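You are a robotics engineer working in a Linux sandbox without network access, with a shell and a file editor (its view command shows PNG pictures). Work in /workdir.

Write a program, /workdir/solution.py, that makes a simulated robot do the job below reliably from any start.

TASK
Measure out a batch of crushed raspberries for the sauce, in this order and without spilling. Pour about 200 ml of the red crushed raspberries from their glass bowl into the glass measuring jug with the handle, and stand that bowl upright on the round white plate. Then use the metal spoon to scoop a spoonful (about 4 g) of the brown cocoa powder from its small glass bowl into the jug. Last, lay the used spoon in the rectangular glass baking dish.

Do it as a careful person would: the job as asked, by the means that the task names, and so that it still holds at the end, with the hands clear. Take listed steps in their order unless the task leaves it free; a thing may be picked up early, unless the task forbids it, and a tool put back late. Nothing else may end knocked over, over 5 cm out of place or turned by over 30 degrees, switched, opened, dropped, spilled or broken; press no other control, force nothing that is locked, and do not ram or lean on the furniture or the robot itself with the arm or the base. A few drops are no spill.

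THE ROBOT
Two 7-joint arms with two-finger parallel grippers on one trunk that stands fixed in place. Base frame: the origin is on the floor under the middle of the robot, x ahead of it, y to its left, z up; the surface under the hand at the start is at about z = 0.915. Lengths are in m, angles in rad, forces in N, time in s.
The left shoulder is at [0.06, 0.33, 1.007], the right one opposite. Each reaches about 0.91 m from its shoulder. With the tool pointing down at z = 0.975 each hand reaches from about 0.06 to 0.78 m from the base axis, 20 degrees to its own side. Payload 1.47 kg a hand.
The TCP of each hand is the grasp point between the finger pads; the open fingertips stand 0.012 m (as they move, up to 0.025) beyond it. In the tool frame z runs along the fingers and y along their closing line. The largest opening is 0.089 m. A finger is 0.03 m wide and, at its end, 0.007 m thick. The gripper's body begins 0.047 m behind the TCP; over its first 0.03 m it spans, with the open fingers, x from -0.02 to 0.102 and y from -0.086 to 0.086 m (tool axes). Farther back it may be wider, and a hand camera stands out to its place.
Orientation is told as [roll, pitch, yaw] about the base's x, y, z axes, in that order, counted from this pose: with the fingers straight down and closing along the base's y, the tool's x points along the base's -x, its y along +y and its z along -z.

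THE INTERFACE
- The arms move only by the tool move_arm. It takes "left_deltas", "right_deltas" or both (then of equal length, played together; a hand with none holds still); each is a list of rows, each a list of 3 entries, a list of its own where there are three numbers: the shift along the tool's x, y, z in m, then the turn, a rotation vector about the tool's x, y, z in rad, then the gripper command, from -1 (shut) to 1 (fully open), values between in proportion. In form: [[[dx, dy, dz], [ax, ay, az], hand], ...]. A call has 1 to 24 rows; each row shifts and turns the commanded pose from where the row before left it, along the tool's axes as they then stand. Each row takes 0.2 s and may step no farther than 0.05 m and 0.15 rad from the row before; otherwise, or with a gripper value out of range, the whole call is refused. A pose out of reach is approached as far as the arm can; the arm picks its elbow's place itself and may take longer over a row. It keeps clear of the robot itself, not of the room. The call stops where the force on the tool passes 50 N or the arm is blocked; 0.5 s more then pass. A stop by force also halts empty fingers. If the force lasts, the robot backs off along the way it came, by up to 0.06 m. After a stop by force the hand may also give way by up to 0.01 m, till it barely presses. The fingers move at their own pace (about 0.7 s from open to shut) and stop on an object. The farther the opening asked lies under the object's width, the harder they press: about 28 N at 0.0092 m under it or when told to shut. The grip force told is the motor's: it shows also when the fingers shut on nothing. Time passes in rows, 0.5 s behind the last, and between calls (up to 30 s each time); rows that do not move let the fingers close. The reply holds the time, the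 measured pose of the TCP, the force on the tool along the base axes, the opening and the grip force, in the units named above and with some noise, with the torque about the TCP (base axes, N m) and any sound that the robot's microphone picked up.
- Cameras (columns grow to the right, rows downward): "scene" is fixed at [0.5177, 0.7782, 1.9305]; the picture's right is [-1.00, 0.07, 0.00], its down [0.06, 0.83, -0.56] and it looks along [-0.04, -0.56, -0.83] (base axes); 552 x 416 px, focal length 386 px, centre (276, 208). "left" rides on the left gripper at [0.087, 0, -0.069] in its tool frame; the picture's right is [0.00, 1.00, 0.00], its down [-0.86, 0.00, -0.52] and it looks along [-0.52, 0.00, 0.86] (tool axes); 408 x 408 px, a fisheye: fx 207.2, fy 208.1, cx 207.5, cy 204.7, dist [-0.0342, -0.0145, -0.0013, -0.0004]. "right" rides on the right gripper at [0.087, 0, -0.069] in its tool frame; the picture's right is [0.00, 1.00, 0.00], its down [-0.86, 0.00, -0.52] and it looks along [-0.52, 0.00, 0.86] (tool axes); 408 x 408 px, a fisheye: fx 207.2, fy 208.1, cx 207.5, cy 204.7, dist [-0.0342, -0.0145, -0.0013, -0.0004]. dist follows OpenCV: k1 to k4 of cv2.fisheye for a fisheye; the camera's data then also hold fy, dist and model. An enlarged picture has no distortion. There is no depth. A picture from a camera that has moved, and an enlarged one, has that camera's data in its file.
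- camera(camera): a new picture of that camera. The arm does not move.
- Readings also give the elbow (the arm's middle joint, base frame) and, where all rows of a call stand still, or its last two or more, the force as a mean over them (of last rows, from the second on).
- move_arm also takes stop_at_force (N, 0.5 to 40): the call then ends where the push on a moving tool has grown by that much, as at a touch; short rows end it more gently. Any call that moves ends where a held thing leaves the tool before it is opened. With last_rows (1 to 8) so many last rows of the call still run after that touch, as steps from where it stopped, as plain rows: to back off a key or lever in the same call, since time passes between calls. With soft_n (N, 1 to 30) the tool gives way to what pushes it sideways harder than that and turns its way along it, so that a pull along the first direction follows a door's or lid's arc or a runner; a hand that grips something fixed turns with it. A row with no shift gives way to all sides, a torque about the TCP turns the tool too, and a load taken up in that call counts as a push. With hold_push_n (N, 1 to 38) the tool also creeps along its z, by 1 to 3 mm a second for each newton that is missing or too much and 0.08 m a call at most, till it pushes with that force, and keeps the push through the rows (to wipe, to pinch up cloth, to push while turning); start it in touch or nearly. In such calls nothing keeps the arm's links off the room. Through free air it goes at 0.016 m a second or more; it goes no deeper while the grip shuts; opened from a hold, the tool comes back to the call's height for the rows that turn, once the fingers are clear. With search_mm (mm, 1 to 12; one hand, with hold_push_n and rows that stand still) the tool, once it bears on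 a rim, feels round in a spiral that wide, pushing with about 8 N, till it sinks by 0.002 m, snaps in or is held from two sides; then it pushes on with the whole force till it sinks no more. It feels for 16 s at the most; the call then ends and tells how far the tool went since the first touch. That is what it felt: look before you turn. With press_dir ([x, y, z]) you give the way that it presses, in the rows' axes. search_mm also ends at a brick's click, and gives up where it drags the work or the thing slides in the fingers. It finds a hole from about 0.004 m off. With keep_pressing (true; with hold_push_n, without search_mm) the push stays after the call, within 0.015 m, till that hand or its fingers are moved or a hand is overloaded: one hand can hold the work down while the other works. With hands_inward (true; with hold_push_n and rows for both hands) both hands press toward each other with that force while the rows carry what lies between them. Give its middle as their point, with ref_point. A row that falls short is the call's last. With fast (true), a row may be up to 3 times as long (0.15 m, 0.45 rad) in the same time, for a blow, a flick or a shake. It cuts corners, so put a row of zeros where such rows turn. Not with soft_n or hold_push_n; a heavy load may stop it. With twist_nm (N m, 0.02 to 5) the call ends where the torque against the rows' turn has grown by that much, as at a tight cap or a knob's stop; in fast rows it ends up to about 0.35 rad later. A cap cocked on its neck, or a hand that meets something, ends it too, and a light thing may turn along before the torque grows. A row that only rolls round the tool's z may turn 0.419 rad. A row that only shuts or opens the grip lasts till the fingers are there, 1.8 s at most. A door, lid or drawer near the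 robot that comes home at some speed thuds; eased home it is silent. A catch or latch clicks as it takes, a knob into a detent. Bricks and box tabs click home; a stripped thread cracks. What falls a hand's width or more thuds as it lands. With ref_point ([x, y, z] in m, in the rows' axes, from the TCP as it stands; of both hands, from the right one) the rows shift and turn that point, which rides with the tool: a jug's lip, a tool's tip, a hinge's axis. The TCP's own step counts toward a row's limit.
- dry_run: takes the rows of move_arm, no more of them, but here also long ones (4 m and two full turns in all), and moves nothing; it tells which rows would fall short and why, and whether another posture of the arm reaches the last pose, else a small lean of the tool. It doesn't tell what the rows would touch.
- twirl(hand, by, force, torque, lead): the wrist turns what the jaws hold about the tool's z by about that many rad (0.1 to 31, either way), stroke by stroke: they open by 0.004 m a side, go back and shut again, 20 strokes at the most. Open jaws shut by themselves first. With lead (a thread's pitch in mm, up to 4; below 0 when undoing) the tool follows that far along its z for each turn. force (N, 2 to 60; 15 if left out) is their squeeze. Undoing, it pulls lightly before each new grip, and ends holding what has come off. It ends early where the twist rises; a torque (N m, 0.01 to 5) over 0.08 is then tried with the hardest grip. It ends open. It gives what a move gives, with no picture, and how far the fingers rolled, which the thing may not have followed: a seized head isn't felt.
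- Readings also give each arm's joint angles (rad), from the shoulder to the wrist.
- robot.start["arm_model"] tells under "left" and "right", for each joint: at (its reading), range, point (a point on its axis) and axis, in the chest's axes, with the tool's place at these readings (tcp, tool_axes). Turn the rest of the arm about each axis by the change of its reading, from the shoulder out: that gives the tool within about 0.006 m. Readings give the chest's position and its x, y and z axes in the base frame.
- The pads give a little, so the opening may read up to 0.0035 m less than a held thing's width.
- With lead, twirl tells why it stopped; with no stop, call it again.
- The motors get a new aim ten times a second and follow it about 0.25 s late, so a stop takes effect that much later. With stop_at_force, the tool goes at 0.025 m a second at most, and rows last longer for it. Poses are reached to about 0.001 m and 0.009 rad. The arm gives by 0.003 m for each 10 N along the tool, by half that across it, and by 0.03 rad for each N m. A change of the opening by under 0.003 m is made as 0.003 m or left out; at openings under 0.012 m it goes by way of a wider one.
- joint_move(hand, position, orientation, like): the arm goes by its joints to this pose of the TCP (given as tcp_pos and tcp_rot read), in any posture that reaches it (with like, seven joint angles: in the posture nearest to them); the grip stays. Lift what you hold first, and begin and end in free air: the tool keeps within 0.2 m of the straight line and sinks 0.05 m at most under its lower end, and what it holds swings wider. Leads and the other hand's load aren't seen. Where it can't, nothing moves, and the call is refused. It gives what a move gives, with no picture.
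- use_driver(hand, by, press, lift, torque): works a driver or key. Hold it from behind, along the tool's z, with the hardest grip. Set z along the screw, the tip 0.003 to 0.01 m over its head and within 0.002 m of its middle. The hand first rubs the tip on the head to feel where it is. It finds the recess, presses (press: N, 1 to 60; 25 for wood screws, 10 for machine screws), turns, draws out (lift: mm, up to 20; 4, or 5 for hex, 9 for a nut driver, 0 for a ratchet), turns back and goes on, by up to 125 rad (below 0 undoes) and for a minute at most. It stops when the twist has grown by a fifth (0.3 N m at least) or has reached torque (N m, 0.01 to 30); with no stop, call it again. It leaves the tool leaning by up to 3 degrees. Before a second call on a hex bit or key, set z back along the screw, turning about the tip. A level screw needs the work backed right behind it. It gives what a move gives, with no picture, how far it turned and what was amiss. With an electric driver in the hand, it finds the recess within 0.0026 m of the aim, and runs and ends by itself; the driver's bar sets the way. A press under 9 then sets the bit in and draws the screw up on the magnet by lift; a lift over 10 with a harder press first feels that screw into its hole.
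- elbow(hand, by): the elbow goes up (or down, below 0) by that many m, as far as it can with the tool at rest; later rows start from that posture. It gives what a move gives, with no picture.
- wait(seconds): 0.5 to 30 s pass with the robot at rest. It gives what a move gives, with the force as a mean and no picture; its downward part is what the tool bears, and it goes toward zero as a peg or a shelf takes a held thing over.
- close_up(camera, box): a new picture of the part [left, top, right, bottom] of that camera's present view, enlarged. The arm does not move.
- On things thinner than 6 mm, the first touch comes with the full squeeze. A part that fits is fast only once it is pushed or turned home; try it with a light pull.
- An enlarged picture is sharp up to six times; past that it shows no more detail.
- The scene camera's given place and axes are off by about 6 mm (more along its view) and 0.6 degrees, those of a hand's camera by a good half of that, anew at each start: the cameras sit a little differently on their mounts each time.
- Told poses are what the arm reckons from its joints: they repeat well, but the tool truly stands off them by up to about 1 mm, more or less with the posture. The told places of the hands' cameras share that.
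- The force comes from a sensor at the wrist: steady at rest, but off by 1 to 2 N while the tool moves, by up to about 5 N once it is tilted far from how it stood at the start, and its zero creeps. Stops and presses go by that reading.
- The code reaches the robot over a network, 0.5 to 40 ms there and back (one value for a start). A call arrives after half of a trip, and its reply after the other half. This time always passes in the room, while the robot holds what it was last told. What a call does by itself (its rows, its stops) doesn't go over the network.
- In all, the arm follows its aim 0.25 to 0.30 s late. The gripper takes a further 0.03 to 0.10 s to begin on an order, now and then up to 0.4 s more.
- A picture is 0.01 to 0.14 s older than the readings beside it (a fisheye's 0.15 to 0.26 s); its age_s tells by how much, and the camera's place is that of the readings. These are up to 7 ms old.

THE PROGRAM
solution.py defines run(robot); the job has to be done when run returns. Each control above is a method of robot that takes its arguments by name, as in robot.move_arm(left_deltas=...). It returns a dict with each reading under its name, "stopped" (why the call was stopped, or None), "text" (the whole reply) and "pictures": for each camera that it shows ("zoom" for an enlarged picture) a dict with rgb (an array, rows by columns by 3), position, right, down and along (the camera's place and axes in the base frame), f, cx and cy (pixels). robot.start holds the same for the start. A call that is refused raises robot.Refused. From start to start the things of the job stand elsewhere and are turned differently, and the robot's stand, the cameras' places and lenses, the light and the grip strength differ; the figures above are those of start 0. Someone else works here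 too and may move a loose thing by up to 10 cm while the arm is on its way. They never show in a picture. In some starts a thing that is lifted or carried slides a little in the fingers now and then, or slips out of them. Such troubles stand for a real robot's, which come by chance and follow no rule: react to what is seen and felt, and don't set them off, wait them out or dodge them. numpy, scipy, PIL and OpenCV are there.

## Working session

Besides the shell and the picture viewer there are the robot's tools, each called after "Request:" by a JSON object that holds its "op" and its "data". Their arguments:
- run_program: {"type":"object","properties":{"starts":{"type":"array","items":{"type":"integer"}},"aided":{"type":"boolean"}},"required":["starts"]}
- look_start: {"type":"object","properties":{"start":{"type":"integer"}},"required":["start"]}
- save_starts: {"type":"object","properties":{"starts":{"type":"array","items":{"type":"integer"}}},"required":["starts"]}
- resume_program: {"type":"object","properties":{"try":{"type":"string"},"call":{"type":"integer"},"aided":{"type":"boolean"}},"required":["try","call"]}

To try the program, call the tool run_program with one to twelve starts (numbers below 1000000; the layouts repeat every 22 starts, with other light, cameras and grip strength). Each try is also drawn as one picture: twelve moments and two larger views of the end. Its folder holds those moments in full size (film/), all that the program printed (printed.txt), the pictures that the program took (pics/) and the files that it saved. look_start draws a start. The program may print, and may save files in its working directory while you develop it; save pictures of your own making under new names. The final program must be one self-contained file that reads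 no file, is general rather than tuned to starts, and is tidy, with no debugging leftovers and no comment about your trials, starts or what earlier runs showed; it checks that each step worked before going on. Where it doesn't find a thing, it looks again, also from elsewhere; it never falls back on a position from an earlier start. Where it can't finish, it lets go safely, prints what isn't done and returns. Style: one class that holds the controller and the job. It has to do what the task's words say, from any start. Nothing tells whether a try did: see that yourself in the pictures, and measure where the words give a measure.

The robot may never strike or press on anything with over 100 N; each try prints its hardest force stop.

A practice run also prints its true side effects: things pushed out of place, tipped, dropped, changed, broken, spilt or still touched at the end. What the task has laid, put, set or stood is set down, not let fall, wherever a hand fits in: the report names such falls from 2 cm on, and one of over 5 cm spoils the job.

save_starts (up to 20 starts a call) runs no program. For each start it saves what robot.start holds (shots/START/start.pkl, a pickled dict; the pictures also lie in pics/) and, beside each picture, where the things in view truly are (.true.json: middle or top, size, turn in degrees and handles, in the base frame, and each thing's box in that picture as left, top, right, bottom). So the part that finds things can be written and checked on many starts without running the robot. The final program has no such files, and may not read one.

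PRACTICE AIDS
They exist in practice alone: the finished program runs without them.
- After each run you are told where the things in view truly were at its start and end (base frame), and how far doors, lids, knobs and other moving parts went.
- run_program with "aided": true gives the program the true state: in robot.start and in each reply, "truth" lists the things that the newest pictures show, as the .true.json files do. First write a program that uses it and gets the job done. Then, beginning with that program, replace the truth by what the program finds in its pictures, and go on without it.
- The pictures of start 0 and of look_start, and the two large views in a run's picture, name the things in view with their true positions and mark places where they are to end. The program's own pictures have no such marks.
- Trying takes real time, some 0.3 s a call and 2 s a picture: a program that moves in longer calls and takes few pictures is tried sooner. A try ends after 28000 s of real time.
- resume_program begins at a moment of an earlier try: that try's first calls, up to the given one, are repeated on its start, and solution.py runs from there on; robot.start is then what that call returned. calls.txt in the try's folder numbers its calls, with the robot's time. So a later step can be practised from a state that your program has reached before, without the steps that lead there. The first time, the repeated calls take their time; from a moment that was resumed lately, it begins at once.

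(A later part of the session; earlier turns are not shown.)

```bash
cd /workdir && cat src/b_motion.py
```

```text
class Cook:
    """Holds the controller and the job."""

    def __init__(self, robot):
        self.robot = robot
        self.now = dict(robot.start)
        self.chest = np.array(self.now["chest position"])
        self.aim = {hand: self.tool(hand) for hand in HANDS}
        self.opening = {hand: min(self.now[hand + "_gripper_width"], 0.089) for hand in HANDS}
        self.things, self.lost, self.views, self.vacated = {}, set(), [], []
        self.held = self.hand = self.grip = None
        self.first_grip, self.regrips = None, 0
        self.fills, self.kept, self.cocoa, self.scoops = [], np.inf, 0.0, []
        self.cameras = {camera: dict(picture) for camera, picture in self.now["pictures"].items()}
        self.lens = {hand: np.linalg.inv(self.tool(hand)) @ camera_pose(self.cameras[hand]) for hand in HANDS}
        self.mount = {camera: np.eye(4) for camera in CAMERAS}
        self.doubt = {"scene": 0.011, "left": 0.005, "right": 0.005}
        self.random = np.random.default_rng(0)

    # ---------------------------------------------------------------- readings

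    def call(self, control, **arguments):
        reply = getattr(self.robot, control)(**arguments)
        self.now.update(reply)
        return reply

    def tool(self, hand):
        axes = Rotation.from_euler("xyz", self.now[hand + "_tcp_rot"]).as_matrix() @ TOOL_DOWN
        return pose(self.now[hand + "_tcp_pos"], axes)

    def joints(self, hand):
        return np.array(self.now[hand + "_joint angles"])

    def lift_force(self, hand, seconds=1.0):
        """The mean upward force on the tool at rest."""
        return self.call("wait", seconds=seconds)[hand + "_mean force"][2]

    # -------------------------------------------------------------- arm model

    def forward(self, hand, q):
        """Tool poses, joint places and joint axes for rows of joint angles."""
        model = self.robot.start["arm_model"][hand]
        change = np.atleast_2d(q) - model["at"]
        axes, shift = np.tile(np.eye(3), (len(change), 1, 1)), np.tile(self.chest, (len(change), 1))
        places, hinges = np.empty((2, len(change), 7, 3))
        for i, (point, axis) in enumerate(zip(np.array(model["point"]), unit(model["axis"]))):
            places[:, i], hinges[:, i] = axes @ point + shift, axes @ axis
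            cross, angle = np.cross(np.eye(3), axis), change[:, i, None, None]
            axes = axes @ (np.eye(3) + np.sin(angle) * cross + (1 - np.cos(angle)) * (cross @ cross))
            shift = places[:, i] - axes @ point
        return pose(axes @ model["tcp"] + shift, axes @ np.transpose(model["tool_axes"])), places, hinges

    def limits(self, hand):
        return np.transpose(self.robot.start["arm_model"][hand]["range"])

    def solve(self, hand, goals, q, steps, raise_elbow=0.0):
        """Joint angles near q that reach the goals, found as the arm finds them, and by how much they miss."""
        low, high = self.limits(hand)
        for step in range(steps + 1):
            tool, places, hinges = self.forward(hand, q)
            twist = goals[..., :3, :3] @ np.swapaxes(tool[:, :3, :3], 1, 2)
            sine = (twist[:, [2, 0, 1], [1, 2, 0]] - twist[:, [1, 2, 0], [2, 0, 1]]) / 2
            angle = np.arctan2(length(sine), (np.trace(twist, axis1=1, axis2=2) - 1) / 2)
            error = np.c_[goals[..., :3, 3] - tool[:, :3, 3], 0.3 * unit(sine) * angle[:, None]]
            if step == steps:
                return q, length(error)
            error *= np.minimum(1, 0.12 / (length(error) + 1e-9))[:, None]
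            columns = np.concatenate([np.cross(hinges, tool[:, None, :3, 3] - places), 0.3 * hinges], 2)
            jacobian = np.swapaxes(columns, 1, 2)
            wish = -raise_elbow * q * [0, 0, 1, 0, 0, 0, 0] * (step < steps - 4)
            rest = error[..., None] - jacobian @ wish[..., None]
            change = columns @ np.linalg.solve(jacobian @ columns + 1e-4 * np.eye(6), rest)
            q = np.clip(q + wish + change[..., 0], low + 0.03, high - 0.03)

    def postures(self, hand, goals):
        """Elbow-up postures for tool poses, and by how much they miss."""
        sign = -1 if hand == "left" else 1
        toward = bearing(goals[:, :3, 3] - 0.2 * goals[:, :3, 2] - self.shoulder(hand))
        q = np.tile([0, -0.1, 0, 1.6, 0, 1.4, 0.0], (len(goals), 1))
        q[:, 0] = sign * toward
        rest = np.swapaxes(self.forward(hand, q)[0][:, :3, :3], 1, 2) @ goals[:, :3, :3]
        q[:, 6] = sign * np.arctan2(rest[:, 1, 0] - rest[:, 0, 1], rest[:, 0, 0] + rest[:, 1, 1])
        return self.solve(hand, goals, q, 24, 0.3)

    def shoulder(self, hand):
        return self.chest + self.robot.start["arm_model"][hand]["point"][0]

    def balls(self, hand, q, opening=None, load=None):
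        """Centres and radii of balls over the arm, the hand, the fingers and what they hold."""
        tool, places, hinges = self.forward(hand, q)
        opening = self.opening[hand] if opening is None else opening
        side, tip = opening / 2 + 0.005, self.fingertip(opening) - 0.008
        fingers = [[x, s * y, z, r] for s in (-1, 1) for x, y, z, r in (
            (-0.008, side, tip, 0.008), (0.008, side, tip, 0.008), (0, side + 0.004, -0.015, 0.014),
            (0, side / 2 + 0.045, -0.05, 0.016))]
        if load is None:
            load = self.carried(self.held, self.grip) if self.held and hand == self.hand else np.zeros((0, 4))
        own = np.r_[HAND_BALLS, fingers, load]
        shoulder, elbow, wrist = places[:, 1], places[:, 3], places[:, 5]
        forearm = hinges[:, 4] * np.sum((elbow - wrist) * hinges[:, 4], -1)[:, None]
        links = [(shoulder + elbow) / 2, elbow] + [wrist + share * forearm for share in (0.75, 0.5, 0.25, 0)]
        radii = np.r_[0.075, 0.085, 0.065, 0.055, 0.055, 0.062, own[:, 3]]
        return np.concatenate([np.stack(links, 1), moved(tool, own[:, :3])], 1), radii

    @staticmethod
    def carried(name, grip):
        """The balls over a thing in the frame of the tool; a grip is the tool's pose in the frame of the thing."""
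        return np.c_[moved(np.linalg.inv(grip), BALLS[name][:, :3]), BALLS[name][:, 3]]

    @staticmethod
    def fingertip(opening):
        """How far the fingertips stand beyond the TCP."""
        return np.interp(opening, [0, 0.025, 0.04, 0.089], [0.025, 0.0245, 0.023, 0.012])

    def room(self, centres, skip=()):
        """Distances from points to the nearest thing on the counter."""
        nearest = np.full(centres.shape[:-1], 1.0)
        for name, thing in self.things.items():
            if name in skip or name == "spoon":
                continue
            local = (centres - thing[:3, 3]) @ thing[:3, :3]
            flat = local[..., :2]
            if name == "lamp":
                gaps = length(local[..., None, :] - BALLS[name][:, :3]) - BALLS[name][:, 3]
                nearest = np.minimum(nearest, gaps.min(-1))
                continue
            if name == "dish":
                outside = length(np.maximum(np.abs(flat) - DISH_HALF, 0))
                sideways, above = np.maximum(outside, (DISH_FLOOR - np.abs(flat)).min(-1)), local[..., 2] - DISH_HEIGHT
            else:
                sideways, above = length(flat) - ROUND[name][0] - 0.003, local[..., 2] - ROUND[name][1]
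            if name == "jug":
                for end in (-0.105, 0.064):
                    sideways = np.minimum(sideways, length(flat - [end, 0]) - 0.026)
            nearest = np.minimum(nearest, np.hypot(np.maximum(sideways, 0), np.maximum(above, 0))
                                 + np.minimum(np.maximum(sideways, above), 0))
        return nearest

    def clearance(self, hand, q, touching=(), opening=None, load=None, alone=False):
        """The least gap between the arm and the room; the fingers and their load may touch what is named."""
        centres, radii = self.balls(hand, q, opening, load)
        tips = 6 + len(HAND_BALLS)
        gaps = np.c_[self.room(centres[:, :tips]), self.room(centres[:, tips:], touching)]
        floor = centres[..., 2] - COUNTER
        floor[:, :6] -= [-1, 0.11, 0.11, 0.11, 0.11, 0.09]
        if "counter" in touching:
            floor[:, tips:] = 1
        gaps = np.minimum(np.minimum(gaps, floor), SIDE_ROOM - np.abs(centres[..., 1])) - radii
        gaps[:, :6] -= 0.015
        other = HANDS[hand == "left"]
        for top, radius in ((self.chest + [-0.03, 0, 1], 0.06), (self.shoulder(hand), 0.075)):
            offset = centres[:, 5:] - top
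            offset[..., 2] = np.maximum(offset[..., 2], 0)
            gaps[:, 5:] = np.minimum(gaps[:, 5:], length(offset) - radius - radii[5:])
        own = length(centres[:, 6:, None] - centres[:, None, :4]) - radii[6:, None] - radii[:4]
        least = np.minimum(gaps.min(1), own.min((1, 2)) + 0.01)
        if not alone:
            theirs, their_radii = self.balls(other, self.joints(other))
            apart = length(centres[:, :, None] - theirs[0]) - radii[:, None] - their_radii
            least = np.minimum(least, apart.min((1, 2)) - 0.01)
        return least

    def merit(self, hand, q, miss, **around):
        """How good postures are: positive where they reach their pose, within the joints' range and clear."""
        low, high = self.limits(hand)
        spare = np.minimum(q - low, high - q)
        spare[:, 3] = np.minimum(spare[:, 3], 2 * (q[:, 3] - 0.4))
        worst = np.minimum(self.clearance(hand, q, **around), 0.1 * (spare.min(1) - 0.1))
        return np.where(miss < 0.002, np.minimum(worst, 0.06), np.minimum(worst, 0) - miss)

    def rehearse(self, hand, q, way, **around):
        """Follow a way (poses, or rows of poses) in thought; gives the last postures and the least merit."""
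        q = np.tile(q, (len(way[-1]), 1)) if np.ndim(q) == 1 and np.ndim(way[-1]) == 3 else np.atleast_2d(q)
        least = np.full(len(q), np.inf)
        for goals in way:
            q, miss = self.solve(hand, goals, q, 5)
            least = np.minimum(least, self.merit(hand, q, miss, **around))
        return q, least

    # ----------------------------------------------------------------- moving

    def rows(self, hand, way, speed, spin):
        """Rows for move_arm that lead through the poses at these speeds (m/s, rad/s)."""
        grip = float(np.clip(self.opening[hand] / 0.0445 - 1, -1, 1))
        rows, last = [], self.aim[hand]
        for goal in way:
            count = max(length(goal[:3, 3] - last[:3, 3]) / min(0.2 * speed, 0.048),
                        length(turn_vector(last[:3, :3].T @ goal[:3, :3])) / min(0.2 * spin, 0.145))
            count, first = max(1, int(np.ceil(count - 1e-6))), last
            for i in range(count):
                following = between(first, goal, (i + 1) / count)
                step = np.linalg.inv(last) @ following
                rows.append(([step[:3, 3].tolist(), turn_vector(step[:3, :3]).tolist(), grip], following))
                last = following
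        return rows

    def follow(self, hand, way, speed=0.15, spin=0.6, **options):
        """Move the tool through the poses; gives the reason if the arm stopped early."""
        rows = self.rows(hand, way, speed, spin)
        for first in range(0, len(rows), 24):
            part = rows[first:first + 24]
            reply = self.call("move_arm", **{hand + "_deltas": [row for row, _ in part]}, **options)
            self.aim[hand] = part[-1][1]
            off = length(self.tool(hand)[:3, 3] - self.aim[hand][:3, 3])
            if reply["stopped"] or off > 0.012:
                self.aim[hand] = self.tool(hand)
                return reply["stopped"] or "the arm fell short"
        return None

    def shifted(self, hand, shift):
        return pose(shift) @ self.aim[hand]

    def set_fingers(self, hand, opening):
        self.opening[hand] = opening
        self.follow(hand, [self.aim[hand]] * 2)
        return self.now[hand + "_gripper_width"]

    def elbow_drop(self, hand, planned, actual):
        elbows = self.forward(hand, np.array([planned, actual]))[1][:, 3]
        return float(elbows[0, 2] - elbows[1, 2])

    def legs(self, hand, postures):
        """Cut a way into legs after which the elbow has to be raised again; gives them and the postures taken."""
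        legs, taken, q = [[]], [], self.joints(hand)[None]
        for posture, tool in zip(postures, self.forward(hand, postures)[0]):
            q, miss = self.solve(hand, tool[None], q, 3)
            if miss[0] > 0.004:
                return None, None
            legs[-1].append(posture)
            taken.append(q[0])
            if self.elbow_drop(hand, posture, q[0]) > 0.045:
                legs, q = legs + [[]], (q + 2 * posture) / 3
        return [np.array(leg) for leg in legs if leg], np.array(taken)

    def free_way(self, hand, goal):
        """Legs of postures that lead the arm through free air to the goal, or None."""
        start = self.joints(hand)
        needed = min(0.02, self.clearance(hand, np.array([start, goal])).min() - 0.004)
        low, high = self.limits(hand)
        for attempt in range(300):
            spread = self.random.normal(size=7) * (0.1 + attempt / 500) * [1, 1, 0, 1, 0.6, 1, 1]
            lifted = spread + np.array([0, -0.3, 0, -0.2, 0, 0.4, 0]) * self.random.uniform(0, 1.5)
            shares = ((0.5,), (0.1, 0.9))[attempt % 2] if attempt else ()
            stops = [start] + [np.clip(start + s * (goal - start) + lifted, low + 0.1, high - 0.1) for s in shares] + [goal]
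            postures = np.concatenate([np.linspace(a, b, 2 + int(np.abs(b - a).max() / 0.12))[1:]
                                       for a, b in zip(stops, stops[1:])])
            if self.clearance(hand, postures).min() >= needed:
                legs, taken = self.legs(hand, postures)
                if legs and self.clearance(hand, taken).min() >= needed - 0.005:
                    return legs
        return None

    def travel(self, hand, goal):
        """Go to a posture along a checked way; tells whether the arm got there."""
        legs = self.free_way(hand, goal)
        for leg in legs or ():
            if self.follow(hand, self.forward(hand, leg)[0], speed=0.24, spin=0.72):
                return False
            drop = self.elbow_drop(hand, leg[-1], self.joints(hand))
            if drop > 0.008:
                self.call("elbow", hand=hand, by=drop + 0.01)
        return legs is not None

    def park(self, hand, station=0):
        """Draw the arm back to a high lookout on its own side."""
        there = np.abs(self.forward(hand, LOOKOUTS[station])[0][0] - self.aim[hand]).max() < 0.02
        return there or self.travel(hand, LOOKOUTS[station])
```

```bash
cd /workdir && cat src/c1_look.py
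```

```text
    # ---------------------------------------------------------------- looking

    def corrected(self, camera, picture):
        """A picture with its camera's true place, as far as that is known, and with what blocks its view."""
        frame = camera_pose(picture) @ self.mount[camera]
        arms = [self.balls(hand, self.joints(hand), load=np.zeros((0, 4))) for hand in HANDS if hand != camera]
        picture = dict(picture, arms=np.concatenate([np.c_[centres[0], 0.85 * radii] for centres, radii in arms]))
        if self.held:
            picture["load"] = np.c_[moved(self.in_hand(), BALLS[self.held][:, :3]), BALLS[self.held][:, 3]]
        return dict(picture, position=frame[:3, 3], right=frame[:3, 0], down=frame[:3, 1], along=frame[:3, 2],
                    camera=camera, doubt=self.doubt[camera], opening=self.now.get(camera + "_gripper_width"))

    def picture(self, camera):
        return self.corrected(camera, self.call("camera", camera=camera)["pictures"][camera])

    def enlarged(self, camera, centre, radius, finest=0.0009):
        """The best picture that the camera gives of a ball, with pixels no finer than asked; None if out of view."""
        data = self.cameras[camera]
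        if camera in HANDS:
            frame = self.tool(camera) @ self.lens[camera]
            data = dict(data, position=frame[:3, 3], right=frame[:3, 0], down=frame[:3, 1], along=frame[:3, 2])
        size, middle = np.array(data["rgb"].shape[1::-1]), project(data, centre)
        distance = length(centre - data["position"])
        half = data["f"] * radius / distance
        if (np.abs(middle - size / 2) > size / 2 + 0.1 * half).any():
            return None
        low, high = np.maximum(middle - half, 0), np.minimum(middle + half, size)
        if camera in HANDS and length(np.maximum(size / 2 - low, high - size / 2)) > 225:
            return self.picture(camera)
        box = np.r_[low, high].round().astype(int).tolist()
        picture = self.corrected(camera, self.call("close_up", camera=camera, box=box)["pictures"]["zoom"])
        scale = distance / picture["f"] / finest
        if scale < 1:
            picture["rgb"] = cv2.resize(picture["rgb"], None, fx=scale, fy=scale, interpolation=cv2.INTER_AREA)
            picture.update({key: picture[key] * scale for key in ("f", "fy", "cx", "cy") if key in picture})
        return picture

    def calibrate(self, picture, outline, spread):
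        """Find how a camera sits on its mount from edges whose place is known."""
        frame = camera_pose(picture)
        change, _ = fit([dict(picture, doubt=0)],
                        lambda change: placed(frame @ np.linalg.inv(frame @ nudge(change)), outline), spread, blur=0)
        self.mount[picture["camera"]] = self.mount[picture["camera"]] @ nudge(change)

    def elsewhere(self, name, places):
        """Whether the other things leave room for this one at the places."""
        skip = (name, "lamp") + {"bowl": ("plate",), "plate": ("bowl",), "dish": ()}.get(name, ("dish",))
        return self.room(places * [1, 1, 0] + (COUNTER + 0.01) * UP, skip) > 0.02

    def favour(self, name, centre, bonus):
        """Weights for a search: none where other things stand, and more where this one was."""
        return lambda places: self.elsewhere(name, places) * (1 + bonus * (length(places - centre) < 0.012))

    def examine(self, name, guess, half):
        """Score and pose of a thing within half of a guess, from enlarged pictures."""
        centre, outline = guess[:3, 3], OUTLINES[name]
        radius = length(outline[outline[..., 2] < 0.2][:, :2]).max() + half + 0.02
        pictures = [self.enlarged(camera, centre + SEARCH[name][0] * UP, radius) for camera in CAMERAS]
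        pictures = [picture for picture in pictures if picture]
        if not pictures:
            return 0.0, guess
        score, rough = search(name, pictures, centre, half, self.favour(name, centre, 0.2))[0]
        if name == "lamp":
            rough = max(rough @ spun(UP, np.radians(np.arange(0, 360, 8))), key=lambda lamp: sum(
                edges(view, *crossing(view, placed(lamp, outline))).mean() for view in self.views))
        elif len(SEARCH[name][1]) == 1:
            rough[:3, :3] = guess[:3, :3]
        elif name == "dish" and rough[:3, 0] @ guess[:3, 0] < 0:
            rough = rough @ spun(UP, np.pi)

        def standing(change):
            return rough @ nudge([*change[:2], 0, 0, 0, change[2]])

        def shape(change):
            return placed(standing(change), outline)

        spread = [0.003, 0.003, 0.06 * (len(SEARCH[name][1]) > 1)]
        change, scores = fit(pictures, shape, spread)
        near = [picture for picture, seen in zip(pictures, scores)
                if seen > 0.6 * scores.max() and length(picture["position"] - centre) < 0.35]
        if near:
            change, _ = fit(near, shape, spread)
        return score, standing(change)

    def seek(self, names):
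        """Find things anywhere on the counter; where one does not show, look again from elsewhere."""
        self.views, missing = [], list(names)
        for number, station in enumerate((1, 0, 1, 2)):
            for hand in HANDS:
                if not self.held or hand != self.hand:
                    self.park(hand, station)
                    self.set_fingers(hand, 0.0)
                    self.views.append(self.picture(hand))
            if number == 0:
                continue
            self.views.append(self.picture("scene"))
            for name in missing[:]:
                centre = np.array([0.5, -0.05, COUNTER + RESTING.get(name, 0)])
                found = search(name, self.views, centre, 0.95 if name == "lamp" else 0.7, self.favour(name, centre, 0), 4)
                examined = sorted([self.examine(name, guess, 0.025) for score, guess in found if score > 0.7 * found[0][0]],
                                  key=lambda pair: -pair[0])
                if examined and examined[0][0] > max([SURE] + [1.3 * score for score, _ in examined[1:]]):
                    self.things[name] = examined[0][1]
                    missing.remove(name)
            if not missing:
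                break
        for hand in HANDS:
            if not self.held or hand != self.hand:
                self.park(hand)
        if set(missing) - {"lamp"}:
            raise RuntimeError("not found: " + ", ".join(missing))

    def survey(self):
        """Find all the things, and how the cameras sit."""
        for hand in HANDS:
            self.calibrate(dict(self.corrected(hand, self.cameras[hand]), opening=None),
                           placed(self.tool(hand), FINGER_EDGES), [0.002, 0.002, 0.003, 0.004, 0.004, 0.004])
            self.opening[hand] = 0.0
        self.seek(SEARCH)
        rims = np.concatenate([placed(self.things[name], OUTLINES[name]) for name in ROUND])
        centre = rims.mean((0, 1))
        self.calibrate(self.enlarged("scene", centre, length(rims - centre).max() + 0.03), rims,
                       [0.006, 0.006, 0.009, 0.01, 0.01, 0.01])
        self.doubt["scene"] = 0.004

    def look(self, name):
        """Bring the pose of a thing up to date; tells whether it is still about where it was."""
        old = self.things[name]
        score, new = self.examine(name, old, 0.12)
        stayed = length(placed(new, OUTLINES[name]) - placed(old, OUTLINES[name])).max() < 0.025
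        if not stayed:
            score, new = self.examine(name, new, 0.02)
        if score < (0.6 * SURE if stayed else SURE):
            self.lost.add(name)
            raise RuntimeError(f"the {name} is out of sight")
        self.things[name] = new
        return stayed

    def look_round(self):
        """Notice things that have been moved."""
        pictures = [self.picture(camera) for camera in CAMERAS]
        self.views += pictures
        for name, thing in list(self.things.items()):
            if name != "lamp" and not (name == "plate" and self.on_plate()):
                centre = thing[:3, 3]
                _, rough = search(name, pictures, centre, 0.12, self.favour(name, centre, 0.3))[0]
                if length(rough[:3, 3] - centre) > 0.015:
                    score, new = self.examine(name, thing, 0.12)
                    if score > SURE:
                        self.things[name] = new

    def in_hand(self):
        """The pose of the held thing."""
        return self.aim[self.hand] @ np.linalg.inv(self.grip)

    def look_in_hand(self):
        """Bring the grip up to date, since things give and slide in the fingers."""
        thing, outline = self.in_hand(), OUTLINES[self.held]
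        if self.held == "bowl":
            pivot, spread = self.grip[:3, 3], [0.003, 0.003, 0.003, 0.06, 0.06, 0]
            pictures = [self.picture(self.hand)] + [self.enlarged(camera, moved(thing, 0.06 * UP), 0.13)
                                                    for camera in CAMERAS if camera != self.hand]
        else:
            pivot, spread = moved(self.grip, [0, 0, 0.015]), [0.006, 0.0005, 0.001, 0, 0.1, 0.01]
            pictures = [self.enlarged(self.hand, moved(thing, [0.055, 0, 0]), 0.06, 0.0004)]
            outline = outline[outline[:, 0, 0] > 0.01]
        pictures = [dict(picture, load=np.zeros((0, 4))) for picture in pictures if picture]

        def slid(change):
            return pose(pivot) @ nudge(change) @ pose(-pivot)

        if pictures:
            change, scores = fit(pictures, lambda change: placed(thing @ slid(change), outline), spread, blur=0.0008)
            if scores.max() > 0.25 and (self.held == "spoon" or length(change[3:]) > 0.04 or abs(change[2]) > 0.004):
                self.grip = np.linalg.inv(slid(change)) @ self.grip

    def contents(self, name):
        """The ml of raspberries in a standing vessel, by each camera that sees the far edge of their surface."""
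        (level, radius, widening, volume), thing, volumes = GAUGES[name], self.things[name], []
        rim = OUTLINES[name][OUTLINES[name][:, 0, 2] > ROUND[name][1] - 0.004]
        rise = np.arange(-0.024, 0.024, 0.0002)[:, None, None]
        for camera in CAMERAS:
            picture = None if self.held and camera == self.hand else self.enlarged(camera, moved(thing, 0.06 * UP), 0.12, 0.0005)
            if not picture:
                continue
            shift, scores = fit([picture], lambda shift: placed(pose([*shift, 0]) @ thing, rim), [0.003, 0.003])
            centre = thing[:3, 3] + [*shift, 0]
            far = heading(bearing(centre - picture["position"]) + np.radians(np.linspace(-55, 55, 41)))
            pixels = project(picture, centre + (radius + widening * rise) * far + (level + rise) * UP)
            step = -10 * ndimage.gaussian_filter1d(sample(tint(picture, "red"), pixels), 4, axis=0, order=1)
            step = np.mean(step * sample(1 - hidden(picture).astype(np.float32), pixels), 1)
            if min(scores[0], step.max()) > 0.4:
                more = rise[step.argmax(), 0, 0]
                volumes.append(volume + 1e6 * np.pi * more * (radius + widening * more / 2) ** 2)
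        return volumes

    def on_plate(self):
        return "bowl" in self.things and length((self.things["bowl"] - self.things["plate"])[:2, 3]) < 0.028

    def in_dish(self):
        if "spoon" not in self.things:
            return False
        ends = moved(np.linalg.inv(self.things["dish"]) @ self.things["spoon"], BALLS["spoon"][:, :3])
        return (np.abs(ends[:, :2]) < DISH_FLOOR + 0.015).all()

    def free_spots(self, radius):
        """Places between the things where the counter shows bare for that far round, each with its room to spare."""
        centre, count = np.mean([self.things[name][:3, 3] for name in ("jug", "cocoa", "plate")], 0), 160
        places = level_grid(centre, count, MAP_STEP, COUNTER)
        among = np.zeros(places.shape[:2], np.uint8)
        feet = np.concatenate([moved(thing, ring(0.045, 0)) for thing in self.things.values()] + self.vacated)
        cv2.fillConvexPoly(among, cv2.convexHull(np.round((feet - centre)[:, :2] / MAP_STEP + count).astype(np.int32)), 1)
        plain = np.max([sample(1 - clutter(view).max(2) - hidden(view).astype(np.float32), project(view, places))
                        for view in self.views], 0)
        bare = ndimage.distance_transform_edt((smooth(plain, 1) > 0.5) & (self.room(places + 0.01 * UP) > 0.005)) * MAP_STEP
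        spare = np.minimum(bare - radius, ndimage.distance_transform_edt(among) * MAP_STEP - 0.02)
        spots = []
        while spare.max() > 0 and len(spots) < 40:
            at = np.unravel_index(spare.argmax(), spare.shape)
            spots.append([*places[at], spare[at]])
            spare[length(places - places[at]) < 0.035] = 0
        return np.reshape(spots, (-1, 4))
```

```bash
cd /workdir && cat src/c2_plan.py src/d_job.py
```

```text
    # --------------------------------------------------------------- planning

    @staticmethod
    def transit(a, b, steps=10):
        """Poses from a to b that climb early and sink late."""
        way = []
        for share in np.arange(1, steps + 1) / steps:
            goal = between(a, b, share)
            rise = b[..., 2, 3] - a[..., 2, 3]
            goal[..., 2, 3] = a[..., 2, 3] + rise * np.clip(2 * share - (rise < 0), 0, 1)
            way.append(goal)
        return way

    def trial(self, name, hand, grip, stage, alone):
        """For each way of a stage: the first and the last posture, and the least merit on it."""
        ways = np.swapaxes(stage.ways @ grip, 0, 1)
        begin, miss = self.postures(hand, ways[0])
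        end, margin, near = begin.copy(), np.full(len(begin), -1.0), miss < 0.002
        if near.any():
            end[near], margin[near] = self.rehearse(hand, begin[near], ways[:, near], touching=stage.touching + (name,),
                                                    load=self.carried(name, grip), opening=0.02, alone=alone)
        return begin, end, margin

    def chain(self, name, hand, grip, stages, held=False):
        """The cheapest way through the first stage from which the arm can run through the others too.

        Gives the cost of all, the index of that way and its first posture, or None.
        """
        around = dict(load=self.carried(name, grip), opening=0.02, alone=not held)
        tools, ends, total, firsts = self.aim[hand][None], self.joints(hand)[None], np.zeros(1), None
        for stage in stages:
            ways = np.swapaxes(stage.ways @ grip, 0, 1)
            begin, q, margin = self.trial(name, hand, grip, stage, not held)
            after = np.flatnonzero(margin > 0.004)
            if not len(after):
                return None
            level = stage.level and (held or firsts is not None)
            before, after = (a.ravel() for a in np.meshgrid(np.arange(len(total) if level else 1), after))
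            cost = total[before] + stage.cost[after] + (0.3 if level else 0.03) * np.abs(begin[after] - ends[before]).max(1)
            likely = np.argsort(cost - 60 * np.minimum(margin[after], 0.02))[:160]
            before, after, cost = before[likely], after[likely], cost[likely]
            q, margin = q[after], margin[after]
            if level:
                q, passing = self.rehearse(hand, ends[before], self.transit(tools[before], ways[0][after]),
                                           touching=(name,), **around)
                q, margin = self.rehearse(hand, q, ways[:, after], touching=stage.touching + (name,), **around)
                margin = np.minimum(margin, passing)
            total = cost + 60 * (0.02 - np.minimum(margin, 0.02))
            order = np.array([i for i in np.argsort(total) if margin[i] > 0.004], int)
            order = order[np.sort(np.unique(after[order], return_index=True)[1])]
            if not len(order):
                return None
            before, after = before[order], after[order]
            firsts = [(i, begin[i]) for i in after] if firsts is None else [firsts[i] for i in before]
            tools, ends, total = ways[-1][after], q[order], total[order]
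        return (total[0], *firsts[0])

    @staticmethod
    def bowl_grip(lean, side):
        """A pinch on the wall that leans round the closing line by that many degrees."""
        radius, height = ROUND["bowl"]
        wall, lean = turn(ACROSS, np.radians(17)), np.radians(lean)
        axes = wall @ tool_axes(-UP, side * AHEAD) @ turn(ACROSS, lean)
        inside = 0.041 + 0.01 * lean - 0.025 * np.cos(lean) - 0.015 * np.sin(lean)
        return pose([radius - 0.001, 0, height] - inside * wall @ UP, axes)

    @staticmethod
    def spoon_grip(lean, side):
        """A grip on the handle's edges with a corner of the fingertips on the counter and the camera to that side."""
        axes = turn(UP, np.pi * (side < 0)) @ turn(ACROSS, -np.radians(lean)) @ tool_axes(-UP, -ACROSS)
        return pose([-0.018, 0, -RESTING["spoon"]] - axes @ [-0.015, 0, 0.025], axes)

    def grips(self, name, working):
        """Grips with their costs: the firm ones for pouring and scooping, or all that serve for carrying."""
        if name == "bowl":
            return [((lean / 15) ** 2, self.bowl_grip(lean, side))
                    for lean in ((0,) if working else (0, 12, 22, 30, 38, 46)) for side in (1, -1)]
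        choices = [(0, 40, 1), (0.2, 20, 1), (0.3, 40, -1), (0.4, 20, -1)]
        return [(cost, self.spoon_grip(lean, side)) for cost, lean, side in choices[:1 if working else None]]

    @staticmethod
    def approach(name):
        """From where the fingers come to a thing, in its own frame: along the wall of the bowl, else from above."""
        return turn(ACROSS, np.radians(17 * (name == "bowl"))) @ UP

    def picking(self, name, things):
        """Ways that come to things at these poses and lift them."""
        steps = [PINCH[name][3] * self.approach(name), 0 * UP, 0.07 * UP] + [0.14 * UP] * (name == "bowl")
        return Stage(things[:, None] @ pose(steps), np.zeros(len(things)), ("counter", "plate") if self.on_plate() else ("counter",), False)

    def lifting(self, name):
        thing = self.things[name]
        return self.picking(name, pose(thing[:3, 3]) @ spun(UP, COMPASS) if name == "bowl" else thing[None])

    def pouring_pose(self, direction, lip, tilt):
        """The bowl tilted by that many degrees with its lip, which lies that far round from the grip, over the jug."""
        radius, height = ROUND["bowl"]
        above = ROUND["jug"][1] + np.interp(tilt, [0, 20, 30, 45, 60], [0.114, 0.09, 0.07, 0.05, 0.038])
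        spout = pose(np.multiply.outer(above, UP) + 0.005 * AHEAD) @ spun(ACROSS, np.radians(tilt))
        return (pose(self.things["jug"][:3, 3]) @ spun(UP, direction) @ spout @ pose([-radius, 0, -height])
                @ spun(UP, -np.asarray(lip)))

    def pouring(self):
        direction, lip = POURS.T
        ways = self.pouring_pose(direction[:, None], lip[:, None], np.array([0, 18, 36, 54, 70, 36, 0]))
        return Stage(ways, 1.2 * (np.pi - np.abs(lip)) ** 2, ("jug",), True)

    def standing(self):
        """Ways that bring the bowl down on the plate, from above or, to reach farther, from the robot's side."""
        place = self.things["plate"][:3, 3] + FLOORS["plate"] * UP
        back = heading(bearing(min(map(self.shoulder, HANDS), key=lambda shoulder: length(shoulder - place)) - place))
        ways, cost = [], []
        for short in (0, 0.008, 0.016):
            for coming, height in ((0, 0.09), (0.06, 0.09), (0.06, 0.05)):
                steps = place + short * back + [coming * back + height * UP, 0.035 * UP, 0 * UP]
                ways.append(pose(steps) @ spun(UP, COMPASS)[:, None])
                cost.append(np.full(len(COMPASS), 70 * short + coming))
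        return Stage(np.concatenate(ways), np.concatenate(cost), ("counter", "plate"), True)

    @staticmethod
    def spoon_pose(place, direction, point, pitch, roll=0.0):
        """The spoon with a point of it at the place, pitched head down and rolled by that many degrees."""
        axes = turn(UP, direction) @ turn(ACROSS, np.radians(pitch)) @ turn(AHEAD, np.radians(roll))
        return pose(place - axes @ point, axes)

    def scooping(self, depth=0.0):
        ahead, height, pitch = np.array([
            [-0.020, 0.085, 42], [-0.018, 0.040, 45], [-0.004, 0.017, 45], [0.010, 0.012, 42], [0.023, 0.014, 35],
            [0.031, 0.020, 27], [0.034, 0.032, 17], [0.034, 0.047, 7], [0.034, 0.064, 0], [0.034, 0.145, 0]]).T
        height = height - depth * np.array([0, 0, 1, 1, 1, 0.7, 0.3, 0, 0, 0])
        direction = COMPASS[:, None]
        tip = self.things["cocoa"][:3, 3] + ahead[:, None] * heading(direction) + height[:, None] * UP
        return Stage(self.spoon_pose(tip, direction, SPOON_TIP, pitch), np.zeros(len(COMPASS)), ("cocoa", "counter"), False)

    def tipping(self):
        """Ways that turn the spoon over in the mouth of the jug, head down or on its side."""
        ways, cost = [], []
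        share = np.array([0, 0.25, 0.5, 0.75, 1, 0.5])
        for pitch, roll, sink, extra in ((92, 0, 0.02, 0.2), (45, 70, 0.015, 0), (45, -70, 0.015, 0),
                                         (25, 95, 0, 0.3), (25, -95, 0, 0.3)):
            height = ROUND["jug"][1] + 0.03 + np.array([0, 0, -0.5, -1, -1, 0]) * sink + [0, 0, 0, 0, 0, 0.02]
            head = self.things["jug"][:3, 3] + height[:, None] * UP
            ways.append(self.spoon_pose(head, COMPASS[:, None], SPOON_HEAD, share * pitch, share * roll))
            cost.append(np.full(len(COMPASS), extra))
        return Stage(np.concatenate(ways), np.concatenate(cost), ("jug",), True)

    def laying(self):
        """Ways that bring the spoon down flat on the floor of the dish."""
        x, y, yaw = (a.ravel() for a in np.meshgrid(np.arange(-4, 5) * 0.025, np.arange(-3, 4) * 0.02, COMPASS))
        spoon = pose(np.c_[x, y, np.full(len(x), FLOORS["dish"] + RESTING["spoon"])]) @ spun(UP, yaw)
        balls = BALLS["spoon"]
        spare = (DISH_FLOOR - np.abs(moved(spoon, balls[:, :3])[..., :2]) - balls[:, 3:]).min((1, 2))
        inside = spare > 0.008
        ways = self.things["dish"] @ pose(np.outer([0.065, 0.03, 0], UP)) @ spoon[inside, None]
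        return Stage(ways, 40 * np.maximum(0.04 - spare[inside], 0), ("counter",), False)

    def resting(self, takers):
        """Ways that put the held thing down on the counter where one of the takers can pick it up again."""
        name = self.held
        spots = self.free_spots(0.085 if name == "bowl" else 0.06)
        things = (pose(spots[:, :3] + RESTING.get(name, 0) * UP)[:, None] @ spun(UP, COMPASS)).reshape(-1, 4, 4)
        if not len(things):
            raise RuntimeError("there is no room on the counter")
        cost = np.full(len(things), np.inf)
        for extra, hand, grip, _ in takers:
            margin = self.trial(name, hand, grip, self.picking(name, things), True)[2]
            cost = np.minimum(cost, np.where(margin > 0.01, extra + 60 * np.maximum(0.03 - margin, 0), np.inf))
        if name == "bowl":
            cost = np.repeat(np.sort(cost.reshape(len(spots), -1))[:, 1], len(COMPASS))
        cost += np.repeat(30 * np.maximum(0.04 - spots[:, 3], 0), len(COMPASS))
        ways = pose(np.outer([0.14 if name == "bowl" else 0.07, 0.03, 0], UP)) @ things[:, None]
        return Stage(ways[cost < np.inf], cost[cost < np.inf], ("counter",), name == "bowl")

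    # --------------------------------------------------------------- handling

    def check_hold(self):
        """Raise if the fingers have lost their load."""
        if self.held and (self.now[self.hand + "_gripper_width"] < 0.0015 or "left the tool" in (self.now.get("stopped") or "")):
            name = self.held
            self.leave(self.in_hand(), COUNTER)
            self.lost.add(name)
            raise RuntimeError(f"the {name} slipped out of the fingers")

    def slipping(self):
        """Whether the held thing has slid so far that it should be set down and taken anew."""
        change = np.linalg.inv(self.first_grip) @ self.grip
        shift, angle = (self.grip - self.first_grip)[:3, 3], length(turn_vector(change[:3, :3]))
        if self.held == "bowl":
            return self.regrips < 3 and (shift[2] > 0.006 or angle > 0.1)
        return self.regrips < 6 and (length(shift) > 0.02 or angle > 0.3)

    def move(self, hand, way, **options):
        stopped = self.follow(hand, way, **options)
        self.check_hold()
        if stopped:
            raise RuntimeError(stopped)

    def go(self, hand, posture):
        arrived = self.travel(hand, posture)
        self.check_hold()
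        if not arrived:
            raise RuntimeError(f"the {hand} arm found no free way")

    def carry(self, way, **options):
        """Lead the held thing through the poses."""
        self.move(self.hand, np.asarray(way) @ self.grip, **options)

    def leave(self, thing, floor):
        """Note that the held thing now rests below this pose."""
        place = [*thing[:2, 3], floor + RESTING.get(self.held, 0)]
        self.things[self.held], self.held = pose(place, turn(UP, bearing(thing[:3, 0]))), None

    def pick_up(self, name, hand, grip, thing, posture):
        """Take a thing that stands at this pose, unless it turns out to have been moved."""
        opening, least, most, hover, near = PINCH[name]
        self.park(HANDS[hand == "left"])
        self.things[name], self.opening[hand] = thing, opening
        self.go(hand, posture)

        def over(height):
            return self.things[name] @ pose(height * self.approach(name)) @ grip

        for height in (hover, near):
            self.move(hand, [over(height)], speed=0.08)
            if not self.look(name):
                return self.move(hand, [self.shifted(hand, (hover - height) * UP)])
        self.move(hand, [over(near)], speed=0.08)
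        if name == "bowl":
            self.move(hand, [over(0)], speed=0.025, stop_at_force=6)
        else:
            self.move(hand, [over(0.006)], speed=0.025, stop_at_force=4)
            self.follow(hand, [over(-0.008)], speed=0.01, stop_at_force=3)
        if not least < self.set_fingers(hand, 0.0) < most:
            self.set_fingers(hand, opening)
            raise RuntimeError(f"no sound grip on the {name}")
        thing = self.things.pop(name)
        self.vacated.append(moved(thing, ring(0.045 * (name == "bowl"), 0)))
        self.held, self.hand = name, hand
        self.grip = self.first_grip = np.linalg.inv(thing) @ self.tool(hand)
        self.move(hand, [self.shifted(hand, 0.02 * UP)], speed=0.03)
        self.carry([self.picking(name, thing[None]).ways[0, -1]], speed=0.08)

    def put_down(self, way):
        """Lower the held thing along the way till it touches, let go and draw back."""
        name, hand, place = self.held, self.hand, way[-1]
        self.carry([*way[:-1], pose(0.012 * UP) @ place], speed=0.06, spin=0.3)
        touched = self.follow(hand, [pose(-0.02 * UP) @ place @ self.grip], speed=0.01, stop_at_force=3)
        self.check_hold()
        if not touched:
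            self.carry([way[-2]], speed=0.06)
            raise RuntimeError(f"the {name} met no support")
        self.leave(self.in_hand(), place[2, 3] - RESTING.get(name, 0))
        self.set_fingers(hand, PINCH[name][0])
        self.withdraw(hand, self.things[name][:3, :3] @ self.approach(name))

    def withdraw(self, hand, direction):
        """Draw the empty fingers away in about this direction, as far as the arm's reach allows."""
        inward = heading(bearing(self.shoulder(hand) - self.aim[hand][:3, 3]))
        self.follow(hand, [self.shifted(hand, 0.05 * direction)], speed=0.06)
        self.follow(hand, [self.shifted(hand, 0.03 * (UP + inward))], speed=0.12)

    def bring(self, target, stage, later=()):
        """Carry the held thing to the start of a stage at the target; gives the index of the way to take."""
        for _ in range(5):
            self.look_in_hand()
            if target and self.slipping():
                raise RuntimeError(f"the {self.held} has slid in the fingers")
            first = stage()
            plan = (self.chain(self.held, self.hand, self.grip, [first, *(step() for step in later)], True)
                    or self.chain(self.held, self.hand, self.grip, [first], True))
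            if plan is None:
                self.move(self.hand, [self.shifted(self.hand, 0.015 * UP)], speed=0.06)
                continue
            _, index, posture = plan
            if first.level:
                self.move(self.hand, self.transit(self.aim[self.hand], first.ways[index, 0] @ self.grip), speed=0.1, spin=0.4)
            else:
                self.go(self.hand, posture)
            if target is None or self.look(target):
                self.look_in_hand()
                if not (target and self.slipping()):
                    return index
        raise RuntimeError(f"the {self.held} could not be brought to the {target or 'counter'}")

    def takers(self, name, stages, later):
        """The best hands and grips for the stages, each with its cost and the stages that it can run through."""
        takers = []
        for extra, grip in self.grips(name, bool(later)):
            for hand in HANDS:
                for steps, more in [(stages + later, 0)] + [(stages, 6)] * bool(later):
                    wanted = not takers or extra + more < takers[0][0] + (7 if later else 1.5)
                    plan = wanted and self.chain(name, hand, grip, steps)
                    if plan:
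                        takers = sorted(takers + [(plan[0] + extra + more, hand, grip, steps)], key=lambda taker: taker[0])
                        break
        if not takers:
            raise RuntimeError(f"the place for the {name} is out of reach")
        return takers[:4]

    def hold_for(self, name, stages, later=()):
        """Get a thing into a hand that can run through the stages, and if possible through the later ones too.

        Where that hand cannot take it as it lies, or the wrong hand holds it, it is set down in between.
        """
        ready = (self.held and not self.slipping()
                 and self.chain(name, self.hand, self.grip, [stage() for stage in stages], True))
        detour = 3 if name == "spoon" else 20
        for _ in range(7):
            if self.held and ready:
                return
            if not self.held:
                self.look_round()
            takers = self.takers(name, [stage() for stage in stages], [stage() for stage in later])
            if self.held:
                resting, detour = self.resting(takers), 20
                self.regrips += self.slipping()
                self.put_down(resting.ways[self.bring(None, lambda: resting)])
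                self.park(self.hand)
                self.look(name)
                continue
            movers = [(takers[0][0] + detour + extra, hand, grip, [])
                      for extra, grip in self.grips(name, name == "bowl") for hand in HANDS]
            lifting, best = self.lifting(name), (np.inf,)
            for cost, hand, grip, steps in takers + movers:
                plan = cost < best[0] and self.chain(name, hand, grip, [lifting] + steps)
                if plan and cost + 0.5 * plan[0] < best[0]:
                    best = cost + 0.5 * plan[0], bool(steps), hand, grip, lifting.ways[plan[1], 1], plan[2]
            if len(best) == 1:
                raise RuntimeError(f"the {name} is out of reach")
            ready = best[1]
            self.pick_up(name, *best[2:])
        raise RuntimeError(f"the {name} could not be taken")

    # ---------------------------------------------------------------- the job

    def fill(self):
        """The ml that the bowl held at first: the weighted mean of those estimates that agree."""
        volumes, weights = np.transpose(self.fills)
        middle = volumes[np.argmin(np.abs(volumes - volumes[:, None]) @ weights)]
        return np.average(volumes, weights=weights * (np.abs(volumes - middle) < 30))

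    def pour(self):
        """Tilt the bowl as far as its fill calls for, read the level in the jug, and tilt on for the rest."""
        if not self.fills:
            self.fills = [(volume, 1) for volume in self.contents("bowl")]
        if not self.fills:
            raise RuntimeError("the level in the bowl does not show")
        if self.fill() - self.kept > BATCH - 10:
            return
        self.hold_for("bowl", [self.pouring], [self.standing])
        direction, lip = POURS[self.bring("jug", self.pouring, [self.standing])]

        def tilt():
            return np.degrees(np.arccos(min(self.in_hand()[2, 2], 1)))

        def tilt_to(goal, spin):
            tilts = np.linspace(tilt(), goal, 2 + int(abs(goal - tilt()) / 6))[1:]
            self.carry(self.pouring_pose(direction, lip, tilts), speed=0.08, spin=spin)

        try:
            tilt_to(np.interp(self.fill() + 120, KEPT[::-1], TILTS[::-1]), 0.3)
            if not self.look("jug"):
                raise RuntimeError("the jug has been moved")
            for _ in range(5):
                wanted = BATCH if self.fill() - self.kept > 0.5 * BATCH else 0.78 * BATCH
                tilt_to(np.interp(self.fill() - wanted, KEPT[::-1], TILTS[::-1]), 0.1)
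                self.call("wait", seconds=6)
                self.check_hold()
                self.look_in_hand()
                self.kept = min(self.kept, np.interp(tilt(), TILTS, KEPT))
                self.fills += [(volume + self.kept, 3) for volume in self.contents("jug")]
                if self.fill() - self.kept > BATCH - 10:
                    return
        finally:
            if self.held:
                tilt_to(0, 0.4)
        raise RuntimeError("the jug holds too little")

    def stand_bowl(self):
        if self.held or not self.on_plate():
            self.hold_for("bowl", [self.standing])
            index = self.bring("plate", self.standing)
            self.put_down(self.standing().ways[index])
            self.park(self.hand)
            self.look("bowl")
        if not self.on_plate():
            raise RuntimeError("the bowl is not on the middle of the plate")

    def recover(self):
        """After a mishap: free the empty hands and find what has gone out of sight."""
        self.call("wait", seconds=0.5)
        for hand in HANDS:
            self.aim[hand] = self.tool(hand)
            if not (self.held and hand == self.hand):
                if self.aim[hand][2, 3] < COUNTER + 0.13:
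                    self.set_fingers(hand, 0.03)
                    self.withdraw(hand, UP)
                self.park(hand)
        if self.lost:
            names, self.lost = [name for name in SEARCH if name in self.lost], set()
            self.seek(names)

    def persist(self, step):
        """Try a step till it has worked; gives the last trouble if it never does."""
        trouble = None
        for _ in range(6):
            try:
                if trouble:
                    self.recover()
                return step()
            except (RuntimeError, self.robot.Refused) as error:
                trouble = str(error)
        return trouble
```

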